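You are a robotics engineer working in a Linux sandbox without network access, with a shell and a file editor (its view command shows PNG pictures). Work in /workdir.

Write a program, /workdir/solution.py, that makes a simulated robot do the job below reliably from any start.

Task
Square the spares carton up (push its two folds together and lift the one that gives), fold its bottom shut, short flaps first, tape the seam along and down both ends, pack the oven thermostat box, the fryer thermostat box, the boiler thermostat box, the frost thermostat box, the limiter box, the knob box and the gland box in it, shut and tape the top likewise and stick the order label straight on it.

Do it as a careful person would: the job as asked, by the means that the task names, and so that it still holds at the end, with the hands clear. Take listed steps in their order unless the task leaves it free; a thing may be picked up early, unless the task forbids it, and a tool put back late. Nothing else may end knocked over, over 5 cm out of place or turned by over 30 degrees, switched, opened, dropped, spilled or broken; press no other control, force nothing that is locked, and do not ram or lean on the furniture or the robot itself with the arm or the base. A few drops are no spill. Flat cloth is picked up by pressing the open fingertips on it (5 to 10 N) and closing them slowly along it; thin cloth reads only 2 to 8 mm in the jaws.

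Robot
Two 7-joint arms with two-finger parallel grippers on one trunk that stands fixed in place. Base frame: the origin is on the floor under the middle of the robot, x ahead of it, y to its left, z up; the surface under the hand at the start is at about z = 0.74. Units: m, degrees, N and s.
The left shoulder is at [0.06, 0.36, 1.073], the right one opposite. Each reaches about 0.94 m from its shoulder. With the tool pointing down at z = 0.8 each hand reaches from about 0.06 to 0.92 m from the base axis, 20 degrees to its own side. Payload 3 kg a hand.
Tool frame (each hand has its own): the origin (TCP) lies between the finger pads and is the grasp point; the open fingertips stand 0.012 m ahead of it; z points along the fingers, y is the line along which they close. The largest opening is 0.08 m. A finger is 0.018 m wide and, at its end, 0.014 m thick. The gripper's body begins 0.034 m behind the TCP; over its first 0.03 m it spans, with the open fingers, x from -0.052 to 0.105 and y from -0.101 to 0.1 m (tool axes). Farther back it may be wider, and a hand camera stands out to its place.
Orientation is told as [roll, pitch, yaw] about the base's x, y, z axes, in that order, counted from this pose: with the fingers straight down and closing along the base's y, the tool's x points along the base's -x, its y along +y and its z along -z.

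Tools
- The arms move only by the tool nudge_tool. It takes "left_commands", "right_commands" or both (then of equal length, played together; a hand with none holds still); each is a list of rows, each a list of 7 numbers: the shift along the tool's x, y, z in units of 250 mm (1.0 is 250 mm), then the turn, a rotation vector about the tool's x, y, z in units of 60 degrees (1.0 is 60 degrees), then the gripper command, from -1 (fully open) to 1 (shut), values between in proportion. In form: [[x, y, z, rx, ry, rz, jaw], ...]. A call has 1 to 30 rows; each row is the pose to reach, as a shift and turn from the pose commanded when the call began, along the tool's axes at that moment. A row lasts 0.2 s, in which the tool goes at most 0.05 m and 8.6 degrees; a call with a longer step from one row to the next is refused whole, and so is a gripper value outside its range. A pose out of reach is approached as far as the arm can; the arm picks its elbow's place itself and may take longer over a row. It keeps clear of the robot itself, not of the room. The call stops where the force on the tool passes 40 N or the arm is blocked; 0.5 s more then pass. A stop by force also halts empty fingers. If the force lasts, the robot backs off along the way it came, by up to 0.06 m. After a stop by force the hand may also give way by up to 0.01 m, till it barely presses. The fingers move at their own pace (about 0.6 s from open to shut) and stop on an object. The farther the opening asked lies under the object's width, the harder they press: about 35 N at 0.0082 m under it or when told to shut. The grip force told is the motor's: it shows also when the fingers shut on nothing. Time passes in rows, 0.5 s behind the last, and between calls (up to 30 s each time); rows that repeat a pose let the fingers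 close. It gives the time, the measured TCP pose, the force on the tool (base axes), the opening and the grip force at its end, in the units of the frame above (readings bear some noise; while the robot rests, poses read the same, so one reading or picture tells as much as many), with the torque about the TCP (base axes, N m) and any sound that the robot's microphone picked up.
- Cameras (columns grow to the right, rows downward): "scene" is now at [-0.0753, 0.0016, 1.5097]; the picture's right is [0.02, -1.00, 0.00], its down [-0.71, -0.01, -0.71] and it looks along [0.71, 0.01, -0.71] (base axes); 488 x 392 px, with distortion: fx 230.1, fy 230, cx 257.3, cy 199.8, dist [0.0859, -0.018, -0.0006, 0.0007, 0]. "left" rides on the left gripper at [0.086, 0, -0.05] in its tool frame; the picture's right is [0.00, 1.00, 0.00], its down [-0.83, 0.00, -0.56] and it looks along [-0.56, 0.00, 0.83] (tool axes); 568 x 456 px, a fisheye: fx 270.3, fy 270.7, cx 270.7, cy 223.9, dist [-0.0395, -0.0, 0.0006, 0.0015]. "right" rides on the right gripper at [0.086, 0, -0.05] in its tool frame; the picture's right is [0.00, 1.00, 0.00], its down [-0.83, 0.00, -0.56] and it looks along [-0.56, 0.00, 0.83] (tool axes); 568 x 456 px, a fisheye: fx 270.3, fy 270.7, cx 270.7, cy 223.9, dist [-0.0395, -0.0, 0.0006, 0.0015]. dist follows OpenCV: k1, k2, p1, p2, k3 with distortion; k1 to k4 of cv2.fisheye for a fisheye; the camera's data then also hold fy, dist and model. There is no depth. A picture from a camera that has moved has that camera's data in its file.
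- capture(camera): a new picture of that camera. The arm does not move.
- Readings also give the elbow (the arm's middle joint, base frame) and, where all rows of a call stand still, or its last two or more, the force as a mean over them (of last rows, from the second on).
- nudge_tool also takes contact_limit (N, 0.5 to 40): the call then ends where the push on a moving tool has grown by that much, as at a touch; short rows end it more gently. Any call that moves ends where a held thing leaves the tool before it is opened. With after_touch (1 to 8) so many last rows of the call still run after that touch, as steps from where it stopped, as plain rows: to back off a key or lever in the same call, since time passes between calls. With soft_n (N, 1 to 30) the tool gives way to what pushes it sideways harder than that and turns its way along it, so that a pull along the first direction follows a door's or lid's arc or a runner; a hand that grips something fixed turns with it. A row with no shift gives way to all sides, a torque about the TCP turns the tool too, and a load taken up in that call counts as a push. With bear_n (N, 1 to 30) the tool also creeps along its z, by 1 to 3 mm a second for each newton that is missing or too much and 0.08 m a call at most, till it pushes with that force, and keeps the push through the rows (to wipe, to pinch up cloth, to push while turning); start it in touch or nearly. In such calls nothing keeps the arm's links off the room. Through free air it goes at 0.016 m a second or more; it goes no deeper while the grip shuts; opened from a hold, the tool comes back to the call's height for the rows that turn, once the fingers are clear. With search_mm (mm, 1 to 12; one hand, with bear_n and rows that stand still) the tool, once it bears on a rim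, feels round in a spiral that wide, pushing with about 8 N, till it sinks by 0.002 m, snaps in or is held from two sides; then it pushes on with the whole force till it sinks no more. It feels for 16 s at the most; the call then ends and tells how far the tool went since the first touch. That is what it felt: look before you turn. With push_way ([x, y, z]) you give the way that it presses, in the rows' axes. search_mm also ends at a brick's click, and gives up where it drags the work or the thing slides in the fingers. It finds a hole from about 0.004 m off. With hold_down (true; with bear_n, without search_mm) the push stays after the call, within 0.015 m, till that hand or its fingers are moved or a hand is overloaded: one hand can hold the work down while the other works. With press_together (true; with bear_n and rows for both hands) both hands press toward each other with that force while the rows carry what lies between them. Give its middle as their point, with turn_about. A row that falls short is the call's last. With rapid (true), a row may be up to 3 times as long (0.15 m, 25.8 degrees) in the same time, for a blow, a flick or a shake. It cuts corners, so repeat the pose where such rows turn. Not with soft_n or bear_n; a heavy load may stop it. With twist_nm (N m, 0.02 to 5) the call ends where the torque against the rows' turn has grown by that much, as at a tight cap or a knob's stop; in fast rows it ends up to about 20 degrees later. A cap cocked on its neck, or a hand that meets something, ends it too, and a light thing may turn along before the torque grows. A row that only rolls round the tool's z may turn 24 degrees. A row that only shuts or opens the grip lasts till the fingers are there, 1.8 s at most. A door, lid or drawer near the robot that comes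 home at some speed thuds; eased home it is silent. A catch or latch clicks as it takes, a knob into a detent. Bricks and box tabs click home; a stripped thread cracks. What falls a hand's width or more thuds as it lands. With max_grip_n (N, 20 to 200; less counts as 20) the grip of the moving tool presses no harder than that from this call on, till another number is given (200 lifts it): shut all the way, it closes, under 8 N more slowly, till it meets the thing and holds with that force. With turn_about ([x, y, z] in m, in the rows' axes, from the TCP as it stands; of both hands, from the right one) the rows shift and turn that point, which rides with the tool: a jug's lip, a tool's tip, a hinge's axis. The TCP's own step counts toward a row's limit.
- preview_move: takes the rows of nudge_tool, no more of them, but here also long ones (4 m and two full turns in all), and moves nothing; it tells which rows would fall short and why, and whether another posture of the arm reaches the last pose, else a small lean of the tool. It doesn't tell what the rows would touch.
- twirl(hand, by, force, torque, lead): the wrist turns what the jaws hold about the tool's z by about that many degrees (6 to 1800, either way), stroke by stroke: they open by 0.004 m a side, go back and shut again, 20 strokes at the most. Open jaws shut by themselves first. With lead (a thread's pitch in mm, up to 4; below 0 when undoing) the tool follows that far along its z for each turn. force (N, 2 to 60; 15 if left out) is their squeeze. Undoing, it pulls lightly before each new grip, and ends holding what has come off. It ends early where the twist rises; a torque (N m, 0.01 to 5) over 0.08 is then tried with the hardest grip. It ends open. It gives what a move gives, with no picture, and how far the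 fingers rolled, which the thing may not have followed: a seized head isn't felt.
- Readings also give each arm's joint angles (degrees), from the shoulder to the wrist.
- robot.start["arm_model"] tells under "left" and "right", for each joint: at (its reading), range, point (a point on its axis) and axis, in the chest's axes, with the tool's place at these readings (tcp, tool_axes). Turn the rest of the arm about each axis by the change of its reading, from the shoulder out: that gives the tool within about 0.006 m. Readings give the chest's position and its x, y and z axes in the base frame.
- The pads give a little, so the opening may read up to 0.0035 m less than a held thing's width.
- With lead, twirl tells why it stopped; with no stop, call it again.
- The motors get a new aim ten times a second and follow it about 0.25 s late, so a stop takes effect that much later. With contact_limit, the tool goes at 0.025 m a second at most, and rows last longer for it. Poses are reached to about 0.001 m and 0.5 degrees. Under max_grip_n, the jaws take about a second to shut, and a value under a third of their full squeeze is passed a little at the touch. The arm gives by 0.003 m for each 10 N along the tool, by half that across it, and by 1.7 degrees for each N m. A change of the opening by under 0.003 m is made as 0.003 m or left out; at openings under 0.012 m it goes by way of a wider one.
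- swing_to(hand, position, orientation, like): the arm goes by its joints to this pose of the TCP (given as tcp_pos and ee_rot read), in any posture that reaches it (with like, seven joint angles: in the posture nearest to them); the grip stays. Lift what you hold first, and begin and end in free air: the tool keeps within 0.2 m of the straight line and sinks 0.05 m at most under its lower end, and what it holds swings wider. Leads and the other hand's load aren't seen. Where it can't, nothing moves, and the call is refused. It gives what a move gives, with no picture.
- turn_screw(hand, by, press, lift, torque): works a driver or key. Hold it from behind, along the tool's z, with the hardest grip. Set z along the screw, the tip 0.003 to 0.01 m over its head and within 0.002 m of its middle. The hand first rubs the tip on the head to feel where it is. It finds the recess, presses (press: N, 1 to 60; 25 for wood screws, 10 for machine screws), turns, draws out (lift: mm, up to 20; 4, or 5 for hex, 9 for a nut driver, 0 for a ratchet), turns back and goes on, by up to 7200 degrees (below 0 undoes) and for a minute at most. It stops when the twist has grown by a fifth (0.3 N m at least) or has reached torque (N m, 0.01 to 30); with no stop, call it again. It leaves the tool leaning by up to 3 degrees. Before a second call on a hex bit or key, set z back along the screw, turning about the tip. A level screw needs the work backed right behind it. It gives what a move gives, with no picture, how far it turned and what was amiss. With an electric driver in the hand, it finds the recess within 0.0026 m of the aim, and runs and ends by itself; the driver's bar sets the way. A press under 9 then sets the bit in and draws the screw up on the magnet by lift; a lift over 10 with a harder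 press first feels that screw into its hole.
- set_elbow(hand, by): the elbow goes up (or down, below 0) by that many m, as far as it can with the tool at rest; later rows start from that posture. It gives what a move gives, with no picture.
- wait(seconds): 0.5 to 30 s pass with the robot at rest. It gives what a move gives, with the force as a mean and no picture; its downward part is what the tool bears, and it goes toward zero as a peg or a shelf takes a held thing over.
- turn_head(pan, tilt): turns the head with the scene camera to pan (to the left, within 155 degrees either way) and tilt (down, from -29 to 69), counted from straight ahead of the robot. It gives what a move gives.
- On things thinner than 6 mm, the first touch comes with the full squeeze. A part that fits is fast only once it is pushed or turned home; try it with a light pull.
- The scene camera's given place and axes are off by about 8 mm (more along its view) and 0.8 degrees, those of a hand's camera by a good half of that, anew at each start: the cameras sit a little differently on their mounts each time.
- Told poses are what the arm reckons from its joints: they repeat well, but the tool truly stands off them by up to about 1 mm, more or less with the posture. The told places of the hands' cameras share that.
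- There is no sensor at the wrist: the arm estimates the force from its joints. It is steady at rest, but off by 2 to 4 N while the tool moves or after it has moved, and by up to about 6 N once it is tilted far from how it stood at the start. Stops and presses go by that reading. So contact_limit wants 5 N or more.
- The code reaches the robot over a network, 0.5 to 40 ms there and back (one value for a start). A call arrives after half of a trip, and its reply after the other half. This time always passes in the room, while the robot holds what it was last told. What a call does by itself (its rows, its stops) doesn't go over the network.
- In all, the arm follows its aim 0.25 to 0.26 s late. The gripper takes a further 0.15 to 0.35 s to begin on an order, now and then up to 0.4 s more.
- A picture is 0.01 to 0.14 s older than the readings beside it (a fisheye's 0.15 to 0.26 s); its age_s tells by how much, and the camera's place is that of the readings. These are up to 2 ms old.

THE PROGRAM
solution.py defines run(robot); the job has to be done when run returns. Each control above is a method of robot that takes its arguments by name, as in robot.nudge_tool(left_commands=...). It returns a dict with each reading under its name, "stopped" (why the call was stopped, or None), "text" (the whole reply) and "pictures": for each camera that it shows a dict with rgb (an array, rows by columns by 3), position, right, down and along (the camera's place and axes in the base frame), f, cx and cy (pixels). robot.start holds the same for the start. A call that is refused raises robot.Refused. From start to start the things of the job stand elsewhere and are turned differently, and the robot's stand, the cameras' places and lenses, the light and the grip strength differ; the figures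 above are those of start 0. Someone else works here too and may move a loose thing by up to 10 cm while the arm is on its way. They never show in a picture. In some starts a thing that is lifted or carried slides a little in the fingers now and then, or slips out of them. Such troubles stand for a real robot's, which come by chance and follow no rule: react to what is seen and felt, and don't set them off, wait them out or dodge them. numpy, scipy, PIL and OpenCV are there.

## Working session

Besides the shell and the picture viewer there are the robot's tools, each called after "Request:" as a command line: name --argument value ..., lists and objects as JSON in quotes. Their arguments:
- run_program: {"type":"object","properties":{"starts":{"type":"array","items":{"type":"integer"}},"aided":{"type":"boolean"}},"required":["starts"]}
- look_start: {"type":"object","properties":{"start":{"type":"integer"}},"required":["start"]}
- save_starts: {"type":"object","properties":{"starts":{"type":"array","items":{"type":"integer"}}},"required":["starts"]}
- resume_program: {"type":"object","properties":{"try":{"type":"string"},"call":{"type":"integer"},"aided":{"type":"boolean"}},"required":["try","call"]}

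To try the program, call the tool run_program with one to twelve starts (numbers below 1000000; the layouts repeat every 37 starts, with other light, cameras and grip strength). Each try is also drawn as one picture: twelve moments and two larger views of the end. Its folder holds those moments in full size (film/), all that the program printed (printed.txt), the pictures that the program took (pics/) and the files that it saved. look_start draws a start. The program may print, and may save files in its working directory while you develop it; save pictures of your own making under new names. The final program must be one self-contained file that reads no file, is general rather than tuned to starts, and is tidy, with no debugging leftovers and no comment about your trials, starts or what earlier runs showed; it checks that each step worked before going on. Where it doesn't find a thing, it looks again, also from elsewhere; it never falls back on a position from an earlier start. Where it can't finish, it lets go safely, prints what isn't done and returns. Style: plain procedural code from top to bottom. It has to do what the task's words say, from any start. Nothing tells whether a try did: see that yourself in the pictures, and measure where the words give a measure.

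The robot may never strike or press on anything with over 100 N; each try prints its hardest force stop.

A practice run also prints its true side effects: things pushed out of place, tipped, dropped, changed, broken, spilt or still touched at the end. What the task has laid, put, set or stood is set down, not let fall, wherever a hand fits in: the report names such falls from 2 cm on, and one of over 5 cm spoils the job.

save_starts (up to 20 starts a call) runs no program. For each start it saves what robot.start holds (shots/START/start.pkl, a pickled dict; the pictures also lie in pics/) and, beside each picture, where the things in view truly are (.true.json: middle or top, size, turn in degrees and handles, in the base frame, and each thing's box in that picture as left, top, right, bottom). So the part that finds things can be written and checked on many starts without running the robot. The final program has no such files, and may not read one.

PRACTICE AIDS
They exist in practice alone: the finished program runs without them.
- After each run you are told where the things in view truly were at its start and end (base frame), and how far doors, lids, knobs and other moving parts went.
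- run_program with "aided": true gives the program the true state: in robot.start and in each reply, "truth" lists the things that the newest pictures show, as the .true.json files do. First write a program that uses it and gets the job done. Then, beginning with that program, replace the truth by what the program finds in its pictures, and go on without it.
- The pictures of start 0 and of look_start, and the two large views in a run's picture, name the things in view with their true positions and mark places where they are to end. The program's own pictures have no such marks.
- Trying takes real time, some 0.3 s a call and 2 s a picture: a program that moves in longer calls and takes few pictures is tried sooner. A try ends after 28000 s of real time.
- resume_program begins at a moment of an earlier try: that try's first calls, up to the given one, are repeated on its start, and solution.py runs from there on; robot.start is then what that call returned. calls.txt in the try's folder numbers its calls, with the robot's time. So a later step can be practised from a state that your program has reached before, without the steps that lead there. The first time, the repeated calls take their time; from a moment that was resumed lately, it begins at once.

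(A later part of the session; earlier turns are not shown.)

```bash
cd /workdir; cat solution.py | sed -n 520,900p
```

```text
    found = fit(views, flat_carton, np.r_[flat, 0 * loose], np.r_[0.02, 0.02, 3, loose], 0.035,
                mounts=lambda v: dict(zip(cameras, v[3:].reshape(-1, 6))))
    if found.share < 0.8:
        S.mounts.clear()
        raise Trouble('the views of the flat carton do not agree')
    return found.values[:3]


def standing_carton(v):
    """The upright edges of the walls and the edges that rest on the table, for a place, a turn and a skew."""
    def ring(long, wide, z):
        return at(v, z) + A((1, -1), (1, 1), (-1, 1), (-1, -1)) @ A((LONG + long) * way(v[2]), (WIDE + wide) * way(v[2] + 90 + v[3]))

    return [Prism('card', np.vstack([ring(0.0023, 0.0023, z) for z in (S.top - 0.1, S.top - 0.008)]), [(i, i + 4) for i in range(4)]),
            Prism('card', np.vstack([ring(0.0012, 0.003, z) for z in (TABLE + 0.002, S.top)]), [(i, (i + 1) % 4) for i in range(4)])]


def see_carton(views, skew=3):
    """Note where the standing carton is in these views; gives its place, turn and skew as they appear, or None."""
    offsets = sorted(product(np.arange(-0.12, 0.13, 0.04), repeat=2), key=lambda offset: np.hypot(*offset))
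    turns = [(0, 0), (0, skew), (0, -skew)] + [(turn, 0) for turn in (90, 25, -25, 65, -65)]
    starts = [(*(S.centre[:2] + offset), S.yaw + turn, slant) for offset in offsets for turn, slant in turns]
    found = best_fit(views, standing_carton, starts, A(0.03, 0.03, 15, skew), 0.03, 0.81, 0.008)
    if found.share > 0.65:
        S.centre, S.yaw = at(found.values, 0), found.values[2] + found.values[3] * (skew < 5 and abs(sin(found.values[2])) > 0.7)
        return found.values


def find_carton(skew=3):
    """Stand back and look at the carton from both sides."""
    for aside in (0, 0.08, -0.08):
        stand_back(aside * X)
        views = look('left', 'right')
        seen = see_carton(views, skew)
        if seen is not None:
            return views, seen
    raise Trouble('the carton is not standing where it should')


def long_flap_angle(views, seen, far):
    """How far the long flap that is away from the robot, or toward it, is folded in."""
    along, inn = way(seen[2]), way(near(seen[2] + 90 + seen[3], 180 * far, 180))

    def flap(v):
        out, face = inn * sin(v[0]) + Z * cos(v[0]), Z * sin(v[0]) - inn * cos(v[0])
        end = at(seen, S.top - CARD) - WIDE * inn + A(0 * out, FLAP * out, FLAP * out + CARD * face, CARD * face)
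        corners = np.vstack([end + side * (LONG - 0.003) * along for side in (-1, 1)])
        return [Prism('card', corners, [(0, 1), (2, 3), (4, 5), (6, 7), (1, 5), (2, 6)])]

    def merit(found):
        rim = np.linspace(*(A(0.06, 0.47, 0.47, 0) @ flap(found.values)[0].corners.reshape(2, 4, 3)), 20)[None, 1:-1]
        return found.share + np.mean([sample(mask(view, 'card'), project(view, rim)) for view in views])

    return max((fit(views, flap, [angle], A(10), 0.008, 0.008) for angle in range(-15, 65, 6)), key=merit).values[0]


def short_flaps_down(views):
    """Whether each side view has an edge where its short flap ends when it lies level."""
    steps = []
    for view in views:
        inn = inward(view.camera, way(S.yaw))
        strip = np.linspace(-0.015, 0.015, 9)[:, None, None] * np.cross(Z, inn) + np.arange(-0.03, 0.02, 0.002)[:, None] * inn
        colours = np.log(sample(view.rgb, project(view, at(S.centre, S.top - 0.002) + (FLAP - LONG) * inn + strip)) + 0.04)
        steps.append(np.median(np.abs(colours[:, 6:] - colours[:, :-6]).max(axis=(1, 2))))
    return min(steps) > 0.4


def is_taped(views, start, end):
    """Whether a line on the carton, from its upper middle along and up, is of a deeper colour than the card on both sides."""
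    line = np.linspace(start, end, 23) @ A(way(near(S.yaw, 0, 180)), Z)
    points = at(S.centre, S.top) + line + A(-0.055, -0.01, 0.01, 0.055)[:, None, None] * way(S.yaw + 90)
    depths = [sample(view.hsv[..., 1], project(view, points)) for view in views]
    covered = np.any([depth[1:3].min(0) > np.median(depth[::3]) + 0.08 for depth in depths], axis=0)
    return covered.mean() > 0.85


def seam_is_taped():
    return is_taped(find_carton()[0], (-0.11, 0), (0.11, 0))


def end_is_taped(end):
    """Whether the tape runs down the far (1) or the near (-1) end wall."""
    views = look_down('left', S.centre + A(0.15 * end, 0.1, 0), -90 - 75 * end, S.top + 0.08)
    return is_taped(views, (end * (LONG + CARD), -0.012), (end * (LONG + CARD), -0.04))


def box_model(name, size, depth=1.0):
    """A box's outline down to a share of its height, for its sides may be too dark to show its colour."""
    return lambda v: [Prism(BOXES[name][0], block(v, v[2], A(1, 1, depth) * size, TABLE + (1 - depth) * size[2]), None)]


def in_the_open(view, place):
    """Whether what is seen at this place stands out on the dark table, and is no part of the carton or of the tape gun."""
    gun = Block(S.gun[0] + rot(Z, S.gun[1]) @ A(0.042, 0.017, 0), S.gun[1], (0.307, 0.125, 0.058))
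    carton, p = packing_carton() if S.top else flat_block(), at(place, TABLE + 0.03)
    rings = p + A(0.018, 0.06)[:, None, None] * np.array([way(angle) for angle in range(0, 360, 30)])
    inner, outer = np.median(sample(view.hsv[..., 2], project(view, rings)), axis=1)
    return inner > outer and clearance(np.linspace(p, view.lens['position'], 40), [gun, carton]) > 0.002


def box_in(views, name, area):
    """The box that fits the views best within an area, lying on whichever face, and how well it does."""
    colour, a, b, c = BOXES[name]
    best, last = (0, None), S.boxes.get(name)
    places = patches(views, colour, TABLE + 0.035, 0.06, area, 8, () if colour in PAINTS else PAINTS)
    places = [place for place in places if in_the_open(views[0], place)][:3]
    plain = ([(*last.centre[:2], last.yaw)] if last else []) + [(*place[:2], yaw) for place in places for yaw in range(0, 180, 30)]
    shaken = [(*(place + 0.015 * way(aside))[:2], yaw) for place in places[:2] for aside in range(0, 360, 90) for yaw in range(15, 180, 30)]
    for starts, (size, doubt), depth in product((plain, shaken), (((a, b, c), 0), ((c, b, a), 0.15), ((c, a, b), 0.15)), (1, 0.01)):
        if best[0] < (0.93 if starts is plain else 0.8) - doubt:
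            found = best_fit(views, box_model(name, size, depth), starts, A(0.02, 0.02, 40), 0.014, 0.93)
            if found.share - doubt > best[0] and in_the_open(views[0], found.values):
                best = found.share - doubt, Block(at(found.values, 0), found.values[2], size)
    return best


def find_boxes(names, least=0.5):
    """Look down on the left part of the table, from one place after another, until these boxes have been seen well."""
    best = dict.fromkeys(names, (least, None))
    for tried, (x, y, yaw) in enumerate(((0.6, 0.32, 0), (0.72, 0.3, -60), (0.55, 0.16, 0), (0.62, 0.5, -100))):
        unsure = [name for name in names if best[name][0] < (0.82 if tried < 2 else 0.62) or not best[name][1]]
        views = look_down('left', A(x, y, 0), yaw) if unsure else []
        for name in unsure:
            best[name] = max(best[name], box_in(views, name, (0.44, 0.97, -0.2, 0.64)), key=lambda found: found[0])
    for name, (_, box) in best.items():
        need(box, f'the {name} box is not to be seen')
        S.boxes[name] = box


def lying_gun(v):
    """The red hub and handle of the tape gun, for the place of its grip and its turn."""
    hub, handle = (at(v, 0) + rot(Z, v[2]) @ offset for offset in (at(HUB, 0.794), -0.045 * X))
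    ring = hub + 0.037 * np.array([way(angle) for angle in range(0, 360, 15)])
    return [Prism('red', np.vstack([ring - 0.003 * Z, ring]), None),
            Prism('red', block(handle, v[2], A(0.13, 0.021, 0.022), 0.76), [(1, 2), (2, 3), (3, 0), (5, 6), (6, 7), (7, 4)])]


def gun_in(views):
    """The place of the gun's grip and its turn, or None."""
    hubs = patches(views, 'red', 0.794, 0.08, (0.44, 0.97, -0.62, 0))
    starts = [(*(hub - 0.082 * way(yaw + 19))[:2], yaw) for hub in hubs for yaw in (0, 12, -12, 24, -24, 36, -36, 48, -48)]
    found = best_fit(views, lying_gun, starts, A(0.02, 0.02, 15), 0.015, 0.95, 0.006)
    if found.share > 0.8:
        return at(found.values, 0), found.values[2]


def handle_in(views):
    """The middle of the gun's handle and the way from there to its roll, whichever side it lies on, or None."""
    def handle(v):
        corners = block(0 * X, 0, A(0.125, 0.027 + v[5], 0.027 - v[5]), v[5] / 2 - 0.0135)
        return [Prism('red', v[:3] + corners @ (rot(Z, v[3]) @ rot(Y, v[4])).T, None)]

    def roll_seen(yaw):
        points = grid(around(found.values[:3] + 0.12 * way(yaw), 0.06), 0.78, 0.005)
        shown = sample(np.maximum(mask(views[0], 'red'), mask(views[0], 'orange')), project(views[0], points))
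        return shown.mean() * (clearance(points.mean((0, 1))[None], [shut_carton()]) > 0)

    tries = product(patches(views, 'red', 0.775, 0.08, (0.42, 1.0, -0.65, 0.15)), (0, -0.03, 0.03), range(0, 180, 20))
    starts = [(*at(p + d * way(yaw), 0.775), yaw, 0, 0) for p, d, yaw in tries]
    found = best_fit(views, handle, starts, A(0.03, 0.03, 0.01, 30, 10, 0.004), 0.02, 0.93, 0.008)
    if found.share > 0.65:
        return found.values[:3], near(max(found.values[3] + A(0, 180), key=roll_seen), 0)


def slide_in_jaws(views):
    """How far the held gun has slid along its handle."""
    p, R = pose('right')

    def handle(v):
        return [Prism('red', p + block(A(0.053 + v[0], v[1]), 0, A(0.113, 0.021, 0.025), -0.013) @ BRACE @ R.T, None)]

    found = best_fit(views, handle, [(slide, 0) for slide in (0, -0.03, -0.06)], A(0.02, 0.005), enough=0.7)
    need(found.share > 0.42, 'the tape gun does not sit well in the jaws')
    return found.values[0]


def label_in(views, z=LABEL_Z, area=(0.45, 0.9, -0.7, -0.22), raised=0.0):
    """The middle of the label and the way its long side runs, or None. Its near end may be raised."""
    def sheet(v):
        return [Prism('white', block(v, v[2], A(0.114 - raised / 8, 0.076, 0.0002), z) + raised * np.outer([0, 0, 1, 1] * 2, Z), None)]

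    tries = product(patches(views, 'white', z, 0.09, area), (0, 25, -25, 50, -50, 75, -75), (0, -0.02, 0.02))
    found = best_fit(views, sheet, [(*(p + d * way(heading))[:2], heading) for p, heading, d in tries], A(0.02, 0.02, 30), 0.02, 0.95)
    if found.share > (0.65 if raised else 0.75) and in_sight(views[0], project(views[0], sheet(found.values)[0].corners)).all():
        return at(found.values, 0), near(found.values[2], 0, 180)


def around(p, reach):
    return np.repeat(p[:2], 2) + reach * A(-1, 1, -1, 1)


def find_on_right(what, thing_in, views):
    """Find a thing in these views, or else by looking down on the right part of the table from other places."""
    found = thing_in(views)
    for x, y, yaw in ((0.6, -0.36, 0), (0.68, -0.25, -30), (0.55, -0.5, 20)):
        found = found or thing_in(look_down('right', A(x, y, 0), yaw))
    need(found, f'the {what} is not to be seen')
    return found


def table_corner(views):
    """The table's front left corner, from the pale rim that runs round its top."""
    def rim(across, offsets, along, stretch):
        points = TABLE * Z + offsets[:, None, None] * across + stretch[:, None] * along
        votes = 0
        for view in views:
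            uv = project(view, points)
            bright, seen = sample(mask(view, 'white'), uv), in_sight(view, uv)
            ridge = bright - np.maximum(np.roll(bright, 4, 0), np.roll(bright, -4, 0))
            votes = votes + (np.clip(ridge, 0, 0.5) * seen).sum(1)
        return offsets[4 + votes[4:-4].argmax()]

    return A(rim(X, np.arange(0.34, 0.6, 0.005), Y, np.arange(-0.4, 0.45, 0.01)),
             rim(Y, np.arange(0.42, 0.8, 0.005), X, np.arange(0.52, 0.9, 0.01)), 0)


# ---------------------------------------------------------------- the carton

def clasp(axis, most):
    """Close both hands in along the axis until they press firmly on what is between them."""
    for _ in range(int(most / 0.002)):
        if sum(lag(hand) @ inward(hand, axis) for hand in SIDE) > 0.008:
            return True
        both(lambda hand: shifted(hand, 0.002 * inward(hand, axis)), hold=1)
    return False


def carry(legs, step=0.012, turn=4):
    """Move both hands as one body; a leg is the place of their middle and their turn from now."""
    middle = (S.aim['left'][0] + S.aim['right'][0]) / 2
    both(lambda hand: [(p + T @ (S.aim[hand][0] - middle), T @ S.aim[hand][1]) for p, T in legs], step=step, turn=turn)


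def half_span(opened):
    """Half the distance between the two folds of a tube that is opened by this angle."""
    return np.sqrt(LONG ** 2 + WIDE ** 2 + 2 * LONG * WIDE * cos(opened))


def square_up():
    """Push the folds together, lift the right one, open the tube to its stop and stand it bottom up."""
    yaw, spot, u = S.flat[2], S.spot, way(S.flat[2])
    middle = at(S.flat, 0) - 0.018 * np.cross(Z, u)
    corner = at(middle, TABLE + CARD + 0.0005) + (LONG - WIDE) * u

    def edge(hand, point, lean):
        return touching(point, leaning(SIDE[hand] * u, lean) @ rot(Z, 180), -0.009)

    def lying(opened, rocked, push, leans, up=0.0):
        folds = {'left': corner + 2 * LONG * (Z * sin(rocked) - u * cos(rocked)),
                 'right': corner + 2 * WIDE * (u * cos(opened - rocked) + Z * sin(opened - rocked)) - 0.002 * Z}
        squeeze = push * unit(folds['right'] - folds['left'])
        return {hand: edge(hand, folds[hand] + SIDE[hand] * squeeze + up * Z, lean) for hand, lean in zip(SIDE, leans)}

    def hanging(opened, leans):
        height = TABLE + 0.02 + 2 * LONG * WIDE * sin(opened) / half_span(opened)
        return {hand: edge(hand, at(middle, height) - SIDE[hand] * half_span(opened) * u, lean) for hand, lean in zip(SIDE, leans)}

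    def at_folds(push, up):
        return lying(2, 0, push, (9, 6.5), up).get

    def through(*stages, step=0.008):
        both(lambda hand: [stage[hand] for stage in stages], step=step, turn=4, hold=1)
        return sum(lag(hand) @ inward(hand, u) for hand in SIDE)

    both(at_folds(-0.015, 0.12), jaw=0.03)
    for hand in SIDE:
        settle(hand)
    both(at_folds(-0.015, 0.07), step=0.02, hold=1)
    seen = fit(look('left', 'right'), flat_carton, S.flat, A(0.01, 0.01, 3), 0.01)
    need(seen.share > 0.27 and np.linalg.norm(seen.values[:2] - S.flat[:2]) < 0.012, 'the carton is not where it was')
    both(at_folds(-0.008, 0.015), step=0.02)
    both(at_folds(-0.008, 0), step=0.004, hold=1)
    strain = through(lying(2, 0, 0.004, (9, 6.5)), step=0.003)
    need(strain > 0.0015, 'the fingertips missed the folds')
    through(lying(6.5, 0, 0.004, (9, 6.5)), lying(6.5, 0, 0.008, (9, 6.5)), lying(8, 0, 0.011, (9, 7)), step=0.002)
    strain = through(lying(13, 0, 0.009, (9, 9)), lying(20, 0, 0.007, (9, 11)), lying(32, 2, 0.004, (11, 11)), step=0.005)
    if strain > 0.015:
        through(lying(20, 0, -0.001, (9, 11)), lying(2, 0, 0.001, (9, 6.5)))
        raise Trouble('the fold did not give')
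    need(strain > 0.002, 'a fingertip slid off its fold')
    through(lying(40, 10, 0.003, (15, 11)), lying(50, 17, 0.002, (22, 15)), hanging(62, (30, 22)))
    elbows_up()
    through(hanging(76, (38, 30)), hanging(90, (45, 38)))
    elbows_up()
    through(hanging(105, (52, 46)), hanging(120, (58, 53)), hanging(135, (64, 60)))
    elbows_up()
    need(clasp(u, 0.02), 'the carton did not open between the hands')
    held, aloft = (S.aim['left'][0] + S.aim['right'][0]) / 2, at(spot, 0.98) - 0.02 * X
    carry([(at(held, 0.95), np.eye(3)), (aloft, rot(Z, -90 - yaw))])
    carry([(aloft, rot(Y, roll)) for roll in (30, 60, 90)])
    rolled = dict(S.aim)
    tips = {hand: p + R @ A(-0.009, 0, 0.012) for hand, (p, R) in rolled.items()}
    squeeze = half_span(135) - (tips['left'] - tips['right'])[1] / 2

    def standing(hand, opened, seam, z, push):
        fold = LONG * way(seam) - WIDE * way(seam + opened - 180)
        R = rot(Z, (seam - 45) * (0.8 if hand == 'left' else -0.2)) @ rolled[hand][1]
        return touching(at(spot, z) + SIDE[hand] * (fold - push * unit(fold)), R, -0.009)

    both(lambda hand: [standing(hand, 135, seam, z, squeeze) for seam, z in ((45, 0.96), (56, 0.94), (68, 0.92))], step=0.01, turn=4)
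    both(lambda hand: standing(hand, 135, 68, 0.897, squeeze), step=0.005)
    both(lambda hand: [standing(hand, opened, seam, 0.897, 0) for opened, seam in ((125, 75), (112, 84), (100, 90), (75, 90))], step=0.008)
    both(lambda hand: standing(hand, 65, 90, 0.897, -0.03), step=0.012)


def on_flap(hinge, inn, angle, radius):
    """A point on the outer face of a flap that is folded in by angle."""
    return hinge + radius * (inn * sin(angle) + Z * cos(angle)) + CARD * (Z * sin(angle) - inn * cos(angle))


def crease_shorts():
    """Fold both short flaps in with spread fingertips, which also squares the loose tube."""
    def fingers(hand, angle, back=0.0):
        inn = inward(hand, way(S.yaw))
        hinge = at(S.centre, S.top - 0.0065) - (LONG + back) * inn
        return touching(on_flap(hinge, inn, angle, 0.03), leaning(inn, 72), -0.009)

    both(lambda hand: fingers(hand, 0, 0.06), jaw=0.06)
    both(lambda hand: [fingers(hand, angle) for angle in (0, 20, 40, 60, 80, 105)], step=0.006, hold=1)
    both(lambda hand: [fingers(hand, 70), fingers(hand, 35), fingers(hand, 35, 0.06)], step=0.012)


def crease_long(far, start):
    """One finger of each hand holds a short flap down while the other draws a long flap over it and presses it flat."""
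    across = np.cross(inward('right', way(S.yaw)), Z) * (-1 if far else 1)

    def fingers(hand, deep, angle, roll, width, up=0.0, back=0.0):
        inn = inward(hand, way(S.yaw))
        R = rot(np.cross(Z, across), roll) @ leaning(inn, 72)
        hinge = at(S.centre, S.top - 0.0065 + up) - (LONG + back) * inn + (deep - WIDE) * across
        return touching(on_flap(hinge, inn, angle, 0.028), R, -0.009, -np.sign(R[2, 1]) * (width / 2 + 0.014))

    def curl(hands, keys, counts):
        rows = np.vstack([np.linspace(a, b, count + 1)[1:] for a, b, count in zip(keys, keys[1:], counts)])
        widths = np.r_[rows[1:, 3], rows[-1, 3]]  # the jaws follow later than the arm
        play({hand: [fingers(hand, *row) for row in rows] for hand in hands}, dict.fromkeys(hands, widths))

    before, held = (0.058, start, 17, 0.08, 0, 0.06), (0.069, 108, 17, 0.08, -0.005, 0)
    pinched, slid_out, flat = (0.069, 96, 64, 0.016, -0.005, 0), (0.122, 108, 25, 0.052, 0, 0), (0.122, 100, 2, 0.052, 0, 0)
    sliding = (0.073, 84, 60, 0.022, 0, 0), (0.093, 84, 44, 0.031, 0, 0), (0.122, 84, 25, 0.052, 0, 0)
    both(lambda hand: fingers(hand, *before), jaw=0.08)
    curl(SIDE, [before, (0.058, start, 17, 0.08, 0, 0), (0.069, 88, 17, 0.08, 0, 0), held, held], (7, 3 + (88 - start) // 10, 4, 1))
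    curl(SIDE, [held, (0.069, 101, 56, 0.072, -0.005, 0), pinched], (9, 21))
    for hand in SIDE:
        curl([hand], [pinched, *sliding, slid_out], (3, 3, 5, 3))
    curl(SIDE, [slid_out, flat, flat], (6, 1))
    curl(SIDE, [flat, (0.105, 90, 2, 0.052, 0.075, 0), (0.105, 90, 2, 0.052, 0.075, 0.07)], (7, 4))


def turn_left(to):
    """Two fingertips push the walls near opposite corners until the carton stands straight again, on this place."""
    askew = near(S.yaw, 25, 90)
    deep, broad = (WIDE, LONG) if abs(sin(S.yaw - askew)) > 0.7 else (LONG, WIDE)

    def finger(hand, share, gap=0.0, back=0.0):
        arm = rot(Z, askew + share * (90 - askew)) @ A(deep + CARD + gap, broad - 0.014 + back, 0)
        point = at(S.centre + share * (to - S.centre) + SIDE[hand] * arm, S.top - 0.012)
        return touching(point, leaning(inward(hand, way(90 + min(askew, 20) * (1 - share))), 68), 0.009, 0.014)

    both(lambda hand: finger(hand, 0, 0.012, 0.07), jaw=0, hold=2, options={'max_grip_n': 200})
    both(lambda hand: finger(hand, 0, 0.012))
    both(lambda hand: [finger(hand, share) for share in np.linspace(0, 1, 19)], step=0.012, hold=1)
    both(lambda hand: finger(hand, 1, 0.06), step=0.02)
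    S.centre, S.yaw = to, S.yaw - askew + 90


def hold_shut():
    """The left hand closes down on both long flaps, near the robot's end."""
    centre, top, along = S.centre, S.top, way(near(S.yaw, 0, 180))
    R = upright(azimuth(along))

    def tent(angle):
        return at(centre - 0.095 * along, top + 0.0095 + 0.072 * cos(angle) + CARD * sin(angle)), R

    angles = np.arange(45, 97, 3)
    gaps = np.minimum(0.08, 2 * (WIDE - 0.072 * sin(np.minimum(angles + 3, 90)) + CARD * cos(np.minimum(angles + 3, 90))))
    here, turned = S.aim['left']
    go(left=[(at(here, max(here[2], top + 0.14)), turned), (tent(0)[0] + 0.04 * Z, R)], jaws={'left': 0.08})
    settle('left')
    go(left=tent(42), step=0.012)
    play({'left': [tent(angle) for angle in angles]}, {'left': gaps})
```

```bash
cd /workdir/dev; cat pack.py
```

```text
# ---------------------------------------------------------------- the boxes

BITE, HOVER = 0.005, 0.09  # depth of a grip; distance of the last look
# Places in the carton: the row, the hand's tilt (to reach toward the left end), and how far along it goes in and sets down.
SLOTS = (1, 30, 0.033, 0.047), (-1, 30, 0.033, 0.047), (1, 0, 0, -0.017), (-1, 0, 0, -0.017)
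Grasp = namedtuple('Grasp', 'hand turn lean skew spare offset')


def hand_points(width):
    """Points on the outside of a hand, in its tool frame."""
    fingers = [(x, side * (width / 2 + y), z) for x in (-0.009, 0.009) for side in (-1, 1)
               for y, z in ((0, 0.012), (0.014, 0.012), (0.015, -0.01), (0.022, -0.03))]
    body = [(side * x, y, z) for side in (-1, 1) for x, z in ((0.022, -0.034), (0.032, -0.1)) for y in np.linspace(-0.1, 0.1, 9)]
    fittings = [(x, y, z) for x in (-0.052, 0.07, 0.108) for y in (-0.02, 0.02) for z in (-0.046, -0.088)]
    wrist = [(0.055 * cos(a), 0.055 * sin(a), z) for a in range(0, 360, 45) for z in (-0.12, -0.2)]
    return np.array(fingers + body + fittings + wrist)


def clearance(points, blocks):
    """The least gap between these points and the table or the blocks."""
    gaps = [points[:, 2].min() - TABLE]
    for centre, yaw, size in blocks:
        local = np.abs((points - at(centre, TABLE)) @ rot(Z, yaw))
        gaps.append((local - A(0.5, 0.5, 1) * size).max(axis=1).min())
    return min(gaps)


def span(box, grasp):
    """How wide a box is between the jaws."""
    return box.size[0 if grasp.turn % 180 else 1] / cos(grasp.skew) + 0.018 * abs(sin(grasp.skew))


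def grasp_pose(box, grasp):
    """The pose and the opening with which the hand comes to a box."""
    yaw = box.yaw + grasp.turn + grasp.skew
    R = rot(way(yaw - 90), grasp.lean) @ upright(yaw)
    depth = 0.01 if grasp.lean else BITE
    return at(box.centre, TABLE + box.size[2] - depth) - grasp.offset * way(yaw), R, min(0.08, span(box, grasp) + grasp.spare)


def can_grasp(box, grasp, blocks):
    p, R, width = grasp_pose(box, grasp)
    side = SIDE[grasp.hand]
    arm = p - at(SHOULDER[grasp.hand], 1.073)
    if not -228 < side * split(grasp.hand, R)[1] < 95 or np.linalg.norm(arm - 0.22 * R[:, 2]) > 0.84 or np.linalg.norm(arm) > 0.945:
        return False
    points = np.vstack([hand_points(width) - back * Z for back in (0, 0.03, 0.06, HOVER)]) @ R.T + p
    farther = p + 0.005 * unit(at(arm, 0))
    return clearance(points, blocks) > grasp.spare / 5 and all(posture(grasp.hand, farther + up * Z, R) is not None for up in (0, 0.1))


def packing_grasp(box, others):
    """An upright grasp across the narrow side, off its middle by as much as the hand needs in the carton, or None."""
    turns = sorted((-90, 90), key=lambda turn: abs(near(box.yaw + turn, -60) + 60))
    grasps = (Grasp('left', turn, 0, 0, spare, box.size[1] / 2 - 0.023) for spare in (0.018, 0.01) for turn in turns)
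    return next((grasp for grasp in grasps if can_grasp(box, grasp, others + [packing_carton()])), None)


def any_grasps(box):
    """Every way to pick a box up, the surest first."""
    hands = [hand for hand in SIDE if hand == 'left' or (box.centre[1] < 0.1 and S.top is None)]
    leans, offsets = (0, 15, -15, 28, -28, 33, -45, 45, -56, 56), (0, 0.011, -0.011, 0.02, -0.02, 0.026, -0.026, 0.033, -0.033)
    grasps = map(Grasp._make, product(hands, (-90, 90, 0, 180), leans, (0, 12, -12, 24, -24), (0.018, 0.008, 0.004), offsets))
    grasps = [g for g in grasps if abs(g.offset) + 0.026 * abs(sin(g.skew)) < box.size[1 if g.turn % 180 else 0] / 2 - 0.0035]
    tight = {g: min(g.spare, 0.08 - span(box, g)) for g in grasps}
    return sorted((g for g in grasps if tight[g] > 0.0035), key=lambda g: (
        abs(g.lean) + 1.5 * abs(g.skew) + 70 * (g.hand == 'right') + 4000 * (0.018 - tight[g]) + 2000 * abs(g.offset)))


def flat_block(height=0.04):
    return Block(S.flat, S.flat[2], (0.41, 0.275, height))


def packing_carton():
    return Block(S.centre if S.top else S.spot, 0, (2 * WIDE + 0.04, 2 * LONG + 0.02, 0.195))


def beside(name):
    return [box for other, box in S.boxes.items() if other != name]


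def plan_move(name, obstacles, barred):
    """A grasp and a free place from which the box can be packed, or None. Barred are discs to stay out of."""
    box, others = S.boxes[name], beside(name)
    table = [A(x, y, 0) for x in np.arange(S.corner[0] + 0.06, 0.82, 0.02) for y in np.arange(S.corner[1] - 0.06, 0.2, -0.02)]

    def room(p):
        return min([0.12] + [np.linalg.norm(p - other.centre) for other in others] + [np.linalg.norm(p - q) - r + 0.12 for q, r in barred])

    places = sorted((p for p in table if room(p) > 0.09), key=lambda p: 0.01 * np.linalg.norm(p - A(0.62, 0.42, 0)) - room(p))
    for grasp in islice((g for g in any_grasps(box) if can_grasp(box, g, others + obstacles)), 6):
        for p, facing in product(places, (-90, -60, -30, 0, -120, -150, 180, 30, 60)):
            moved = Block(p, facing - grasp.turn, box.size)
            if can_grasp(moved, grasp._replace(skew=0), others + obstacles) and packing_grasp(moved, others):
                return grasp, moved
    return None


def holds_box(hand):
    return S.jaw[hand] == 0 and opening(hand) > 0.024


def pick(name, grasp):
    """Come up to a box, look once more and take it; False if it lies otherwise than was thought."""
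    hand, box = grasp.hand, S.boxes[name]
    p, R, width = grasp_pose(box, grasp)
    over(hand, p - HOVER * R[:, 2], R, width)
    go(**{hand: (p - HOVER * R[:, 2], R)}, step=0.03, hold=1)
    share, seen = box_in(look(hand), name, around(box.centre, 0.13))
    chk_box(name, share, seen, 0.002)  #DEV
    need(share > 0.5, f'the {name} box is not where it was')
    seen = S.boxes[name] = seen._replace(yaw=near(seen.yaw, box.yaw, 90 if seen.size[1] - seen.size[0] < 0.003 else 180))
    if np.linalg.norm(seen.centre - box.centre) > 0.01 or abs(seen.yaw - box.yaw) > 10 or not np.allclose(seen.size, box.size, atol=0.003):
        return False
    p, R, width = grasp_pose(seen, grasp)
    go(**{hand: (p - 0.03 * R[:, 2], R)}, step=0.015)
    go(**{hand: (p, R)}, step=0.006, hold=1, options={'contact_limit': 10})
    grip(hand, 0, 2, max_grip_n=20)
    print('   gripped', name, opening(hand), S.reply['clock'])  #DEV
    need(-0.009 < opening(hand) - box.size[0 if grasp.turn % 180 else 1] < 0.016, f'the {name} box is not in the jaws')
    shift(hand, 0.06 * Z, step=0.015)
    return True


def lower(hand, most):
    """Go down until what is held touches."""
    with suppress(Trouble):
        shift(hand, -most * Z, step=0.002, options={'contact_limit': 8})


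def set_down(name, grasp, place):
    """Put the held box on the table."""
    hand, (p, R, width) = grasp.hand, grasp_pose(place, grasp._replace(skew=0))
    over(hand, p, R)
    go(**{hand: (p + 0.016 * Z, R)}, step=0.02)
    lower(hand, 0.018)
    st('placed')  #DEV
    grip(hand, width, max_grip_n=200)
    shift(hand, 0.06 * Z, step=0.015)
    S.boxes[name] = place


def stow(name, grasp):
    """Set the held box down on a free place in the carton, else on a pile that leaves it room under the flaps."""
    need(see_carton(look('right', 'scene')) is not None, 'the carton is not where it was')
    width, _, height = S.boxes[name].size
    slot = S.piles.index(0) if 0 in S.piles else min((0, 3, 2, 1), key=lambda slot: max(0.09, S.piles[slot] + height))
    hand, along, (row, tilt, middle, end) = grasp.hand, way(near(S.yaw, 90, 180)), SLOTS[slot]
    across = row * np.cross(along, Z)
    R = rot(np.cross(along, Z), tilt) @ upright(azimuth(across))

    def inside(s, z):
        return at(S.centre + 0.028 * across + s * along, z), R

    low = TABLE + 2 * CARD + S.piles[slot] + width / 2 * sin(tilt) + (height - BITE) * cos(tilt)
    over(hand, *inside(middle, ABOVE), swivel=40)
    try:
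        go(**{hand: [inside(middle, ABOVE), inside(middle, low + 0.06), inside(end, low + 0.014)]}, step=0.02)
    except Trouble:
        if pose(hand)[0][2] > low + 0.03:
            S.piles[slot] += 0.04 * (holds_box(hand) and pose(hand)[0][2] < low + 0.07)  # something lies there already
            raise
    lower(hand, S.aim[hand][0][2] - low + 0.003)
    st('set'); print('   set', opening(hand), round(pose(hand)[0][2] - low, 4), bool(S.reply['stopped']))  #DEV
    grip(hand, width + 0.01, max_grip_n=200)
    del S.boxes[name]
    S.piles[slot] += height
    shift(hand, -0.012 * R[:, 2], step=0.004, jaws={hand: width + (0.024 if tilt else 0.01)})
    shift(hand, -0.018 * R[:, 2], step=0.006)
    go(**{hand: [inside(middle, low + 0.06), inside(middle, ABOVE)]}, step=0.03)
    show_boxes()  #DEV


def transfer(name, grasp, put, *where):
    """Pick a box up and put it somewhere. After a mishap it is put back if it is still held, and else looked for."""
    hand = grasp.hand
    if hand == 'right':
        park()
    try:
        if pick(name, grasp):
            put(name, grasp, *where)
    except Trouble as trouble:
        print(f'The {name} box: {trouble}')
        if holds_box(hand):
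            go(**{hand: (at(S.aim[hand][0], ABOVE), S.aim[hand][1])}, step=0.02)
            set_down(name, grasp, S.boxes[name])
        elif S.top and clearance(at(pose(hand)[0], 0.85)[None], [packing_carton()]) < 0:
            S.boxes.pop(name, None)
            with suppress(Trouble):  # unless it is seen on the table, it lies in the carton
                find_boxes([name], 0.8)
        else:
            if S.jaw[hand] == 0:
                grip(hand, 0.08, max_grip_n=200)
            shift(hand, 0.02 * Z, step=0.01)
            if hand == 'right':
                park()
            find_boxes([name])
    if hand == 'right':
        park()


def clear_away():
    """Move the boxes that are in the way of the carton or out of an upright hand's reach."""
    obstacles, barred = [flat_block(0.016)], [(S.spot, 0.265), (at(S.flat, 0) - 0.205 * way(S.flat[2]), 0.09)]

    def in_the_way(box):
        return any(np.linalg.norm(box.centre - q) < r - 0.02 for q, r in barred)

    for _ in range(5):
        for name in sorted(S.boxes, key=lambda name: np.linalg.norm(S.boxes[name].centre - S.spot)):
            box = S.boxes[name]
            if in_the_way(box) or not packing_grasp(box, []):
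                plan = plan_move(name, obstacles, barred)
                print('   move', name, plan and (tuple(plan[0]), mm(plan[1].centre), plan[1].yaw))  #DEV
                if plan:
                    transfer(name, plan[0], set_down, plan[1])


def pack(name):
    """Put one box into the carton, if need be by way of another place."""
    for _ in range(8):
        grasp = packing_grasp(S.boxes[name], beside(name))
        if grasp:
            transfer(name, grasp, stow)
        else:
            plan = plan_move(name, [packing_carton()], [(S.centre, 0.265)])
            need(plan, f'the {name} box cannot be reached')
            print('   move', name, tuple(plan[0]))  #DEV
            transfer(name, plan[0], set_down, plan[1])
        if name not in S.boxes:
            return
    raise Trouble(f'the {name} box could not be picked up')
```

```bash
cd /workdir/dev; cat gun.py
```

```text
# ---------------------------------------------------------------- the tape gun

ROLLER, ROLLER_R = A(-0.182, -0.035, 0), 0.0125  # the roller's middle, from the grip, and its radius
BRACE = rot(Y, -19)  # with the hand tilted so, the handle's tail rests under the wrist and the gun cannot tip
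TAIL = 0.052  # how far the roller goes down each end of the carton


def pried():
    """By how many degrees the gun's handle has levered the jaws apart."""
    return max(0, (opening('right') - 0.022) / 0.00033)


def holds_gun():
    return S.armed and 0.017 < opening('right') < 0.034


def gun_grip(z):
    return at(S.gun[0], z), upright(S.gun[1]) @ BRACE


def feeder():
    """The label feeder, and the label that stands out from it."""
    middle, heading = S.label
    return [Block(middle + 0.026 * way(heading), heading, (0.118, 0.12, 0.076)), Block(middle, heading, (0.114, 0.076, 0.076))]


def shut_carton():
    return Block(S.centre, S.yaw, (2 * (LONG + CARD), 2 * (WIDE + CARD), S.top + 0.06 - TABLE))


def handle_grasp(middle, yaw):
    """A pose in which the right hand gets at the handle of the fallen gun."""
    blocks = feeder() + [shut_carton(), Block(middle + 0.15 * way(yaw), yaw, (0.15, 0.1, 0.11))]
    for roll, along, (twist, lean) in product((0, 20, -20, 35, -35), (0.03, 0, -0.03), ((0, -19), (180, 25), (180, 45), (0, 10), (0, 35))):
        p, R = at(middle + along * way(yaw), max(middle[2], 0.77)), rot(way(yaw), roll) @ upright(yaw + twist) @ rot(Y, lean)
        points = np.vstack([hand_points(0.06) - back * Z for back in (0, 0.04, 0.08)]) @ R.T + p
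        route = p + 0.01 * X, p + 0.12 * Z, drawn_in('right', p - 0.08 * R[:, 2], 1.05) + 0.02 * X
        if clearance(points, blocks) > 0.002 and all(posture('right', q, R) is not None for q in route):
            print('   grasp', roll, along, twist, lean)  #DEV
            return p, R
    raise Trouble('the tape gun has fallen where the hand cannot get at it')


def push_carton_off():
    find_carton()
    (x, y, _), to, low = S.centre, S.spot[1] + 0.15, S.top - 0.015
    push = (y - 0.19, ABOVE), (y - 0.19, low), (to - WIDE - CARD, low), (to - 0.2, ABOVE)
    go(right=[touching(A(x, *place), leaning(Y, 55)) for place in push], jaws={'right': 0.06}, step=0.015)
    S.centre = A(x, max(y, to), 0)
    st('turned')  #DEV


def fetch_gun():
    """Make room and carry the fallen gun there; if it lies there already, tip it onto its next side."""
    if S.centre[1] < S.spot[1] + 0.13:
        push_carton_off()
    free = A(0.56, S.spot[1] - 0.12, 0)
    views = look_down('right', free + 0.15 * X)
    middle, yaw = find_on_right('tape gun', handle_in, views)
    middle, yaw = handle_in(look_down('right', middle, 0, 1.05) + views) or (middle, yaw)
    p, R = handle_grasp(middle, yaw)
    over('right', p - 0.08 * R[:, 2], R, 0.06, height=1.05)
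    go(right=(p - 0.08 * R[:, 2], R))
    go(right=(p, R), step=0.008, hold=1, options={'contact_limit': 12})
    grip('right', 0, 4, max_grip_n=200)
    print('   pinched', opening('right')); snap('gun pinched', 'scene')  #DEV
    need(0.017 < opening('right') < 0.042, 'the tape gun was not in the jaws')
    to, turned = at(free + rot(Z, -yaw) @ (p - middle), p[2]), rot(Z, -yaw) @ R
    if np.linalg.norm(at(middle, 0) - free) < 0.1 and abs(yaw) < 30:
        tip, height = (78, 0.832) if opening('right') < 0.027 else (50, 0.812)
        go(right=[(at(to, 0.8), turned), (at(to, height), rot(X, tip) @ turned)], step=0.01, turn=5, hold=1)
    else:
        go(right=[(p + 0.12 * Z, R), (A(p[0], to[1], p[2] + 0.12), R), (to + 0.12 * Z, turned)], step=0.02)
        go(right=(to + 0.004 * Z, turned), step=0.008, hold=1)
    snap('gun down', 'scene')  #DEV
    grip('right', 0.07)
    shift('right', -0.08 * S.aim['right'][1][:, 2], step=0.02)
    snap('gun left', 'scene')  #DEV
    S.gun = free + 0.045 * X, 0


def find_gun():
    """Where the gun lies; one that has fallen far off or on a wrong side is set right first."""
    for _ in range(6):
        place, yaw = S.gun
        views = look_down('right', place + 0.04 * way(yaw), yaw, 0.97)
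        with suppress(Trouble):
            S.gun, S.label = find_on_right('tape gun', gun_in, views), label_in(views) or S.label
            if np.linalg.norm(S.gun[0] - place) < 0.12:
                return S.gun
        need(S.home and S.top, 'the tape gun is not to be seen')
        fetch_gun()
    raise Trouble('the tape gun does not lie hub up')


def slide_gun(to, heading):
    """Shift the gun along the table by the top of its handle."""
    place, yaw = S.gun
    over('right', place, upright(yaw), 0.042, height=0.95)
    go(right=(at(place, 0.82), upright(yaw)), step=0.03)
    go(right=(at(place, 0.787), upright(yaw)), step=0.01, hold=1, options={'contact_limit': 12})
    grip('right', 0, max_grip_n=200)
    need(0.015 < opening('right') < 0.026, 'the tape gun was not in the jaws')
    go(right=(at(to, 0.787), upright(heading)), step=0.006, turn=3, hold=1)
    grip('right', 0.042)
    shift('right', 0.04 * Z)
    S.gun = to, heading


def clear_the_fold():
    """Slide the gun off if its roll lies where the right hand comes down on the flat carton's fold."""
    def room(place, yaw):
        gap, aside, _ = (place + rot(Z, yaw) @ HUB - at(S.flat, 0)) @ rot(Z, S.flat[2]) - A(LONG + WIDE, -0.018, 0)
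        return np.hypot(max(gap - 0.038, 0), max(abs(aside) - 0.036, 0)) - 0.053

    def free(place, yaw):
        rim = [HUB + 0.053 * way(angle) for angle in range(0, 360, 30)]
        rest = A((-0.11, 0.011, 0), (-0.11, -0.011, 0), (0, -0.044, 0), (0.1, -0.042, 0), (0.19, -0.046, 0))
        return clearance(at(place, 0.76) + np.vstack([rim, rest]) @ rot(Z, yaw).T, feeder() + [flat_block()]) > 0.004

    place, yaw = find_gun()
    if room(place, yaw) < 0.003:
        moves = sorted(product(np.arange(-0.1, 0.11, 0.02), np.arange(-0.06, 0.005, 0.01), (0, -10, -20, -30)),
                       key=lambda move: np.hypot(*move[:2]) - 0.001 * move[2])
        places = ((place + A(x, y, 0), yaw + turn) for x, y, turn in moves)
        to = next((to for to in places if room(*to) > 0.012 and free(*to)), None)
        print('   gun off', to and (mm(to[0] - place), to[1] - yaw))  #DEV
        need(to, 'the tape gun is in the way')
        S.home = S.home or S.gun
        slide_gun(*to)


def take_gun():
    """Pick the gun up, after sliding it aside if the palm would meet the label feeder."""
    place, yaw = find_gun()
    S.home = S.home or S.gun
    (p, R), leftward = gun_grip(0.769), way(yaw + 90)
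    aside = next((d for d in np.arange(0, 0.06, 0.01) if clearance(hand_points(0.06) @ R.T + p + d * leftward, feeder()) > 0.006), 0.06)
    print('   aside', aside)  #DEV
    if aside:
        slide_gun(place + aside * leftward, yaw)
    else:
        over('right', place, upright(yaw), 0.06, height=0.95)
    go(right=gun_grip(0.815), jaws={'right': 0.06})
    go(right=gun_grip(0.769), step=0.012, hold=1, options={'contact_limit': 12})
    grip('right', 0, 4, max_grip_n=200)
    S.armed = 0.017 < opening('right') < 0.026
    need(S.armed, 'the tape gun was not in the jaws')
    snap('gun gripped', 'scene'); print('   force', S.reply['right_finger_force'])  #DEV
    go(right=gun_grip(0.95), step=0.02)
    need(holds_gun(), 'the tape gun slipped out')


def lay_gun_down():
    p, R = S.aim['right']
    high = max(p[2], S.top + 0.25)
    go(right=[(at(p, high), R), (A(np.clip(p[0], 0.52, 0.7), min(p[1], S.centre[1] - 0.2), high), R)])
    settle('right')
    go(right=[gun_grip(1.02), gun_grip(0.85)])
    go(right=gun_grip(0.79), step=0.012)
    snap('gun back', 'scene')  #DEV
    p, R = gun_grip(0.7695)
    with suppress(Trouble):
        go(right=(p - 0.002 * way(S.gun[1]), R), step=0.005, hold=1)
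    grip('right', 0.06)
    S.armed = False
    shift('right', 0.06 * Z)


def put_gun_back():
    """Lay the gun down where it was picked up, and slide it to where it belongs."""
    if holds_gun():
        lay_gun_down()
    place, yaw = find_gun()
    if np.linalg.norm(place - S.home[0]) > 0.015 or abs(yaw - S.home[1]) > 10:
        slide_gun(*S.home)
    S.home = None


def tape():
    """Run the gun up the far end, along the seam and down the near end, and cut the tape there. Tells if the strip stayed whole."""
    centre, top, along = S.centre, S.top, way(near(S.yaw, 0, 180))
    end, leftward, roller = LONG + CARD, np.cross(Z, along), ROLLER.copy()
    wall, now = end + ROLLER_R, A(end + 0.03, 0.03, 3, 0)

    def gun(x, z, slope, sag):
        R = rot(leftward, -slope) @ np.column_stack([Z, along, leftward])
        return at(centre + x * along, top + z) - R @ roller, R @ BRACE @ rot(Z, -sag)

    def roll(*keys, step=0.005, sag=0.0):
        rows, S.heard = [], ''
        for key in np.column_stack([keys, np.full(len(keys), sag)]):
            count = max(np.linalg.norm(key[:2] - now[:2]) / step, abs(key[2:] - now[2:]).sum() / 5, 1)
            rows.extend(np.linspace(now, key, int(np.ceil(count)) + 1)[1:])
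            now[:] = key
        play({'right': [gun(*row) for row in rows + rows[-1:]]})
        print('  ', np.round(now[:2] * 1000), np.round(now[2:]), opening('right'), np.round(1000 * lag('right'), 1), S.heard[7:], '|', *np.round(S.reply['right_joint angles']).astype(int))  #DEV
        return S.heard

    p, R = gun(*now)
    go(right=[(at(S.aim['right'][0], 1.12), S.aim['right'][1]), (p - 0.16 * leftward + 0.03 * Z, R), (p, R)])
    settle('right', -4)
    roll((end + 0.03, -TAIL, 3), step=0.02)
    go(left=(at(centre + 0.08 * along + 0.3 * leftward, top + 0.13), leaning(-leftward, 88)), hold=1)
    slide = slide_in_jaws(look('left'))
    need(abs(slide) < 0.012, 'the tape gun has slid in the jaws')
    roller[0] += slide * (abs(slide) > 0.003)
    hold_shut()
    creep = np.interp(S.reply['right_finger_force'], (20, 38), (0.012, 0.002))  # a weak grip yields and has to be followed up
    for press in (0.018, 0.024, 0.03):
        roll((end + 0.03, now[1], 3), (end + 0.03, -TAIL, 3), step=0.02)
        roll((wall - press, -TAIL, 3), step=0.003)
        if 'rip' in roll((wall - press - creep, -0.008, 3)):
            break
    else:
        raise Trouble('the tape did not stick')
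    sounds = roll((wall - 0.02, 0.0145, 3), (end - 0.012, 0.007, 10))
    for _ in range(3):
        slack = 0.005 + lag('right')[2]
        if abs(slack) > 0.0015:
            roller[0] += slack
            sounds += roll((now[0] - 0.002, 0.007, 10))
    sounds += roll((end - 0.07, 0.007, 10))

    R = leaning(-leftward, 58)
    stand = touching(at(centre - 0.035 * along + 0.056 * leftward, top), R, -0.009)[0]
    shift('left', 0.04 * Z, step=0.01)
    go(left=[(at(centre - 0.115 * along + 0.17 * leftward, top + 0.1), S.aim['left'][1]), (stand + 0.05 * Z, R)], jaws={'left': 0.08})
    go(left=(stand - 0.008 * Z, R), step=0.008, hold=1)  # no harder, or the empty carton sways on its open flaps
    sounds += roll((0.008 - end, 0.007, 10), step=0.012)
    whole = 'rip' in S.heard

    clear = -wall - 0.013  # round the edge, on which the roller would catch
    sounds += roll((-end - 0.005, 0.0155, 10), (clear, 0.0135, 10), (clear, 0.0095, 50), (clear, 0.001, 96), step=0.01)
    sag = pried()
    roll((clear, -0.0065, 96), step=0.004, sag=sag)
    free, down = lag('right'), ''
    for touch in np.arange(-0.0085, 0.02, 0.0015) - wall:
        stuck = 'rip' in down
        down += roll((touch, -0.0065, 96), step=0.004, sag=sag)
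        if stuck or (lag('right') - free) @ along > (0.001 if 'rip' in down else 0.002):
            break
    early = 0.002 - wall - touch
    if early > 0.004:  # the gun has crept out of the jaws by that much
        roller[0] -= early
        now[0] = touch = touch + early
    down += roll((touch, -0.035, 96), sag=sag)
    whole &= 'rip' in down and 'snap' not in sounds + down
    sounds = roll((touch, 0.003 - TAIL, 96), sag=sag)
    sag = pried()
    sounds += roll((touch - 0.001, 0.001 - TAIL, 62), sag=sag)
    for slope, deeper in ((48, 0), (44, 0), (40, 0), (37, 0), (35, 0.002), (33, 0.005), (33, 0.009)):
        sounds += roll((touch - 0.001 + deeper, now[1] - 0.0006, slope), sag=sag)
        if slope <= 40 and sounds.rfind('snap') > sounds.rfind('rip'):
            break
    need('snap' in sounds or not whole, 'the tape was not cut')
    roll((-end - 0.06, now[1], slope), step=0.008, sag=sag)
    roll((-end - 0.045, 0.03, 8), step=0.02)
    shift('left', 0.05 * Z, step=0.01)
    st('taped', 'bt'[S.top < 0.9]); print('   whole', whole)  #DEV
    return whole
```

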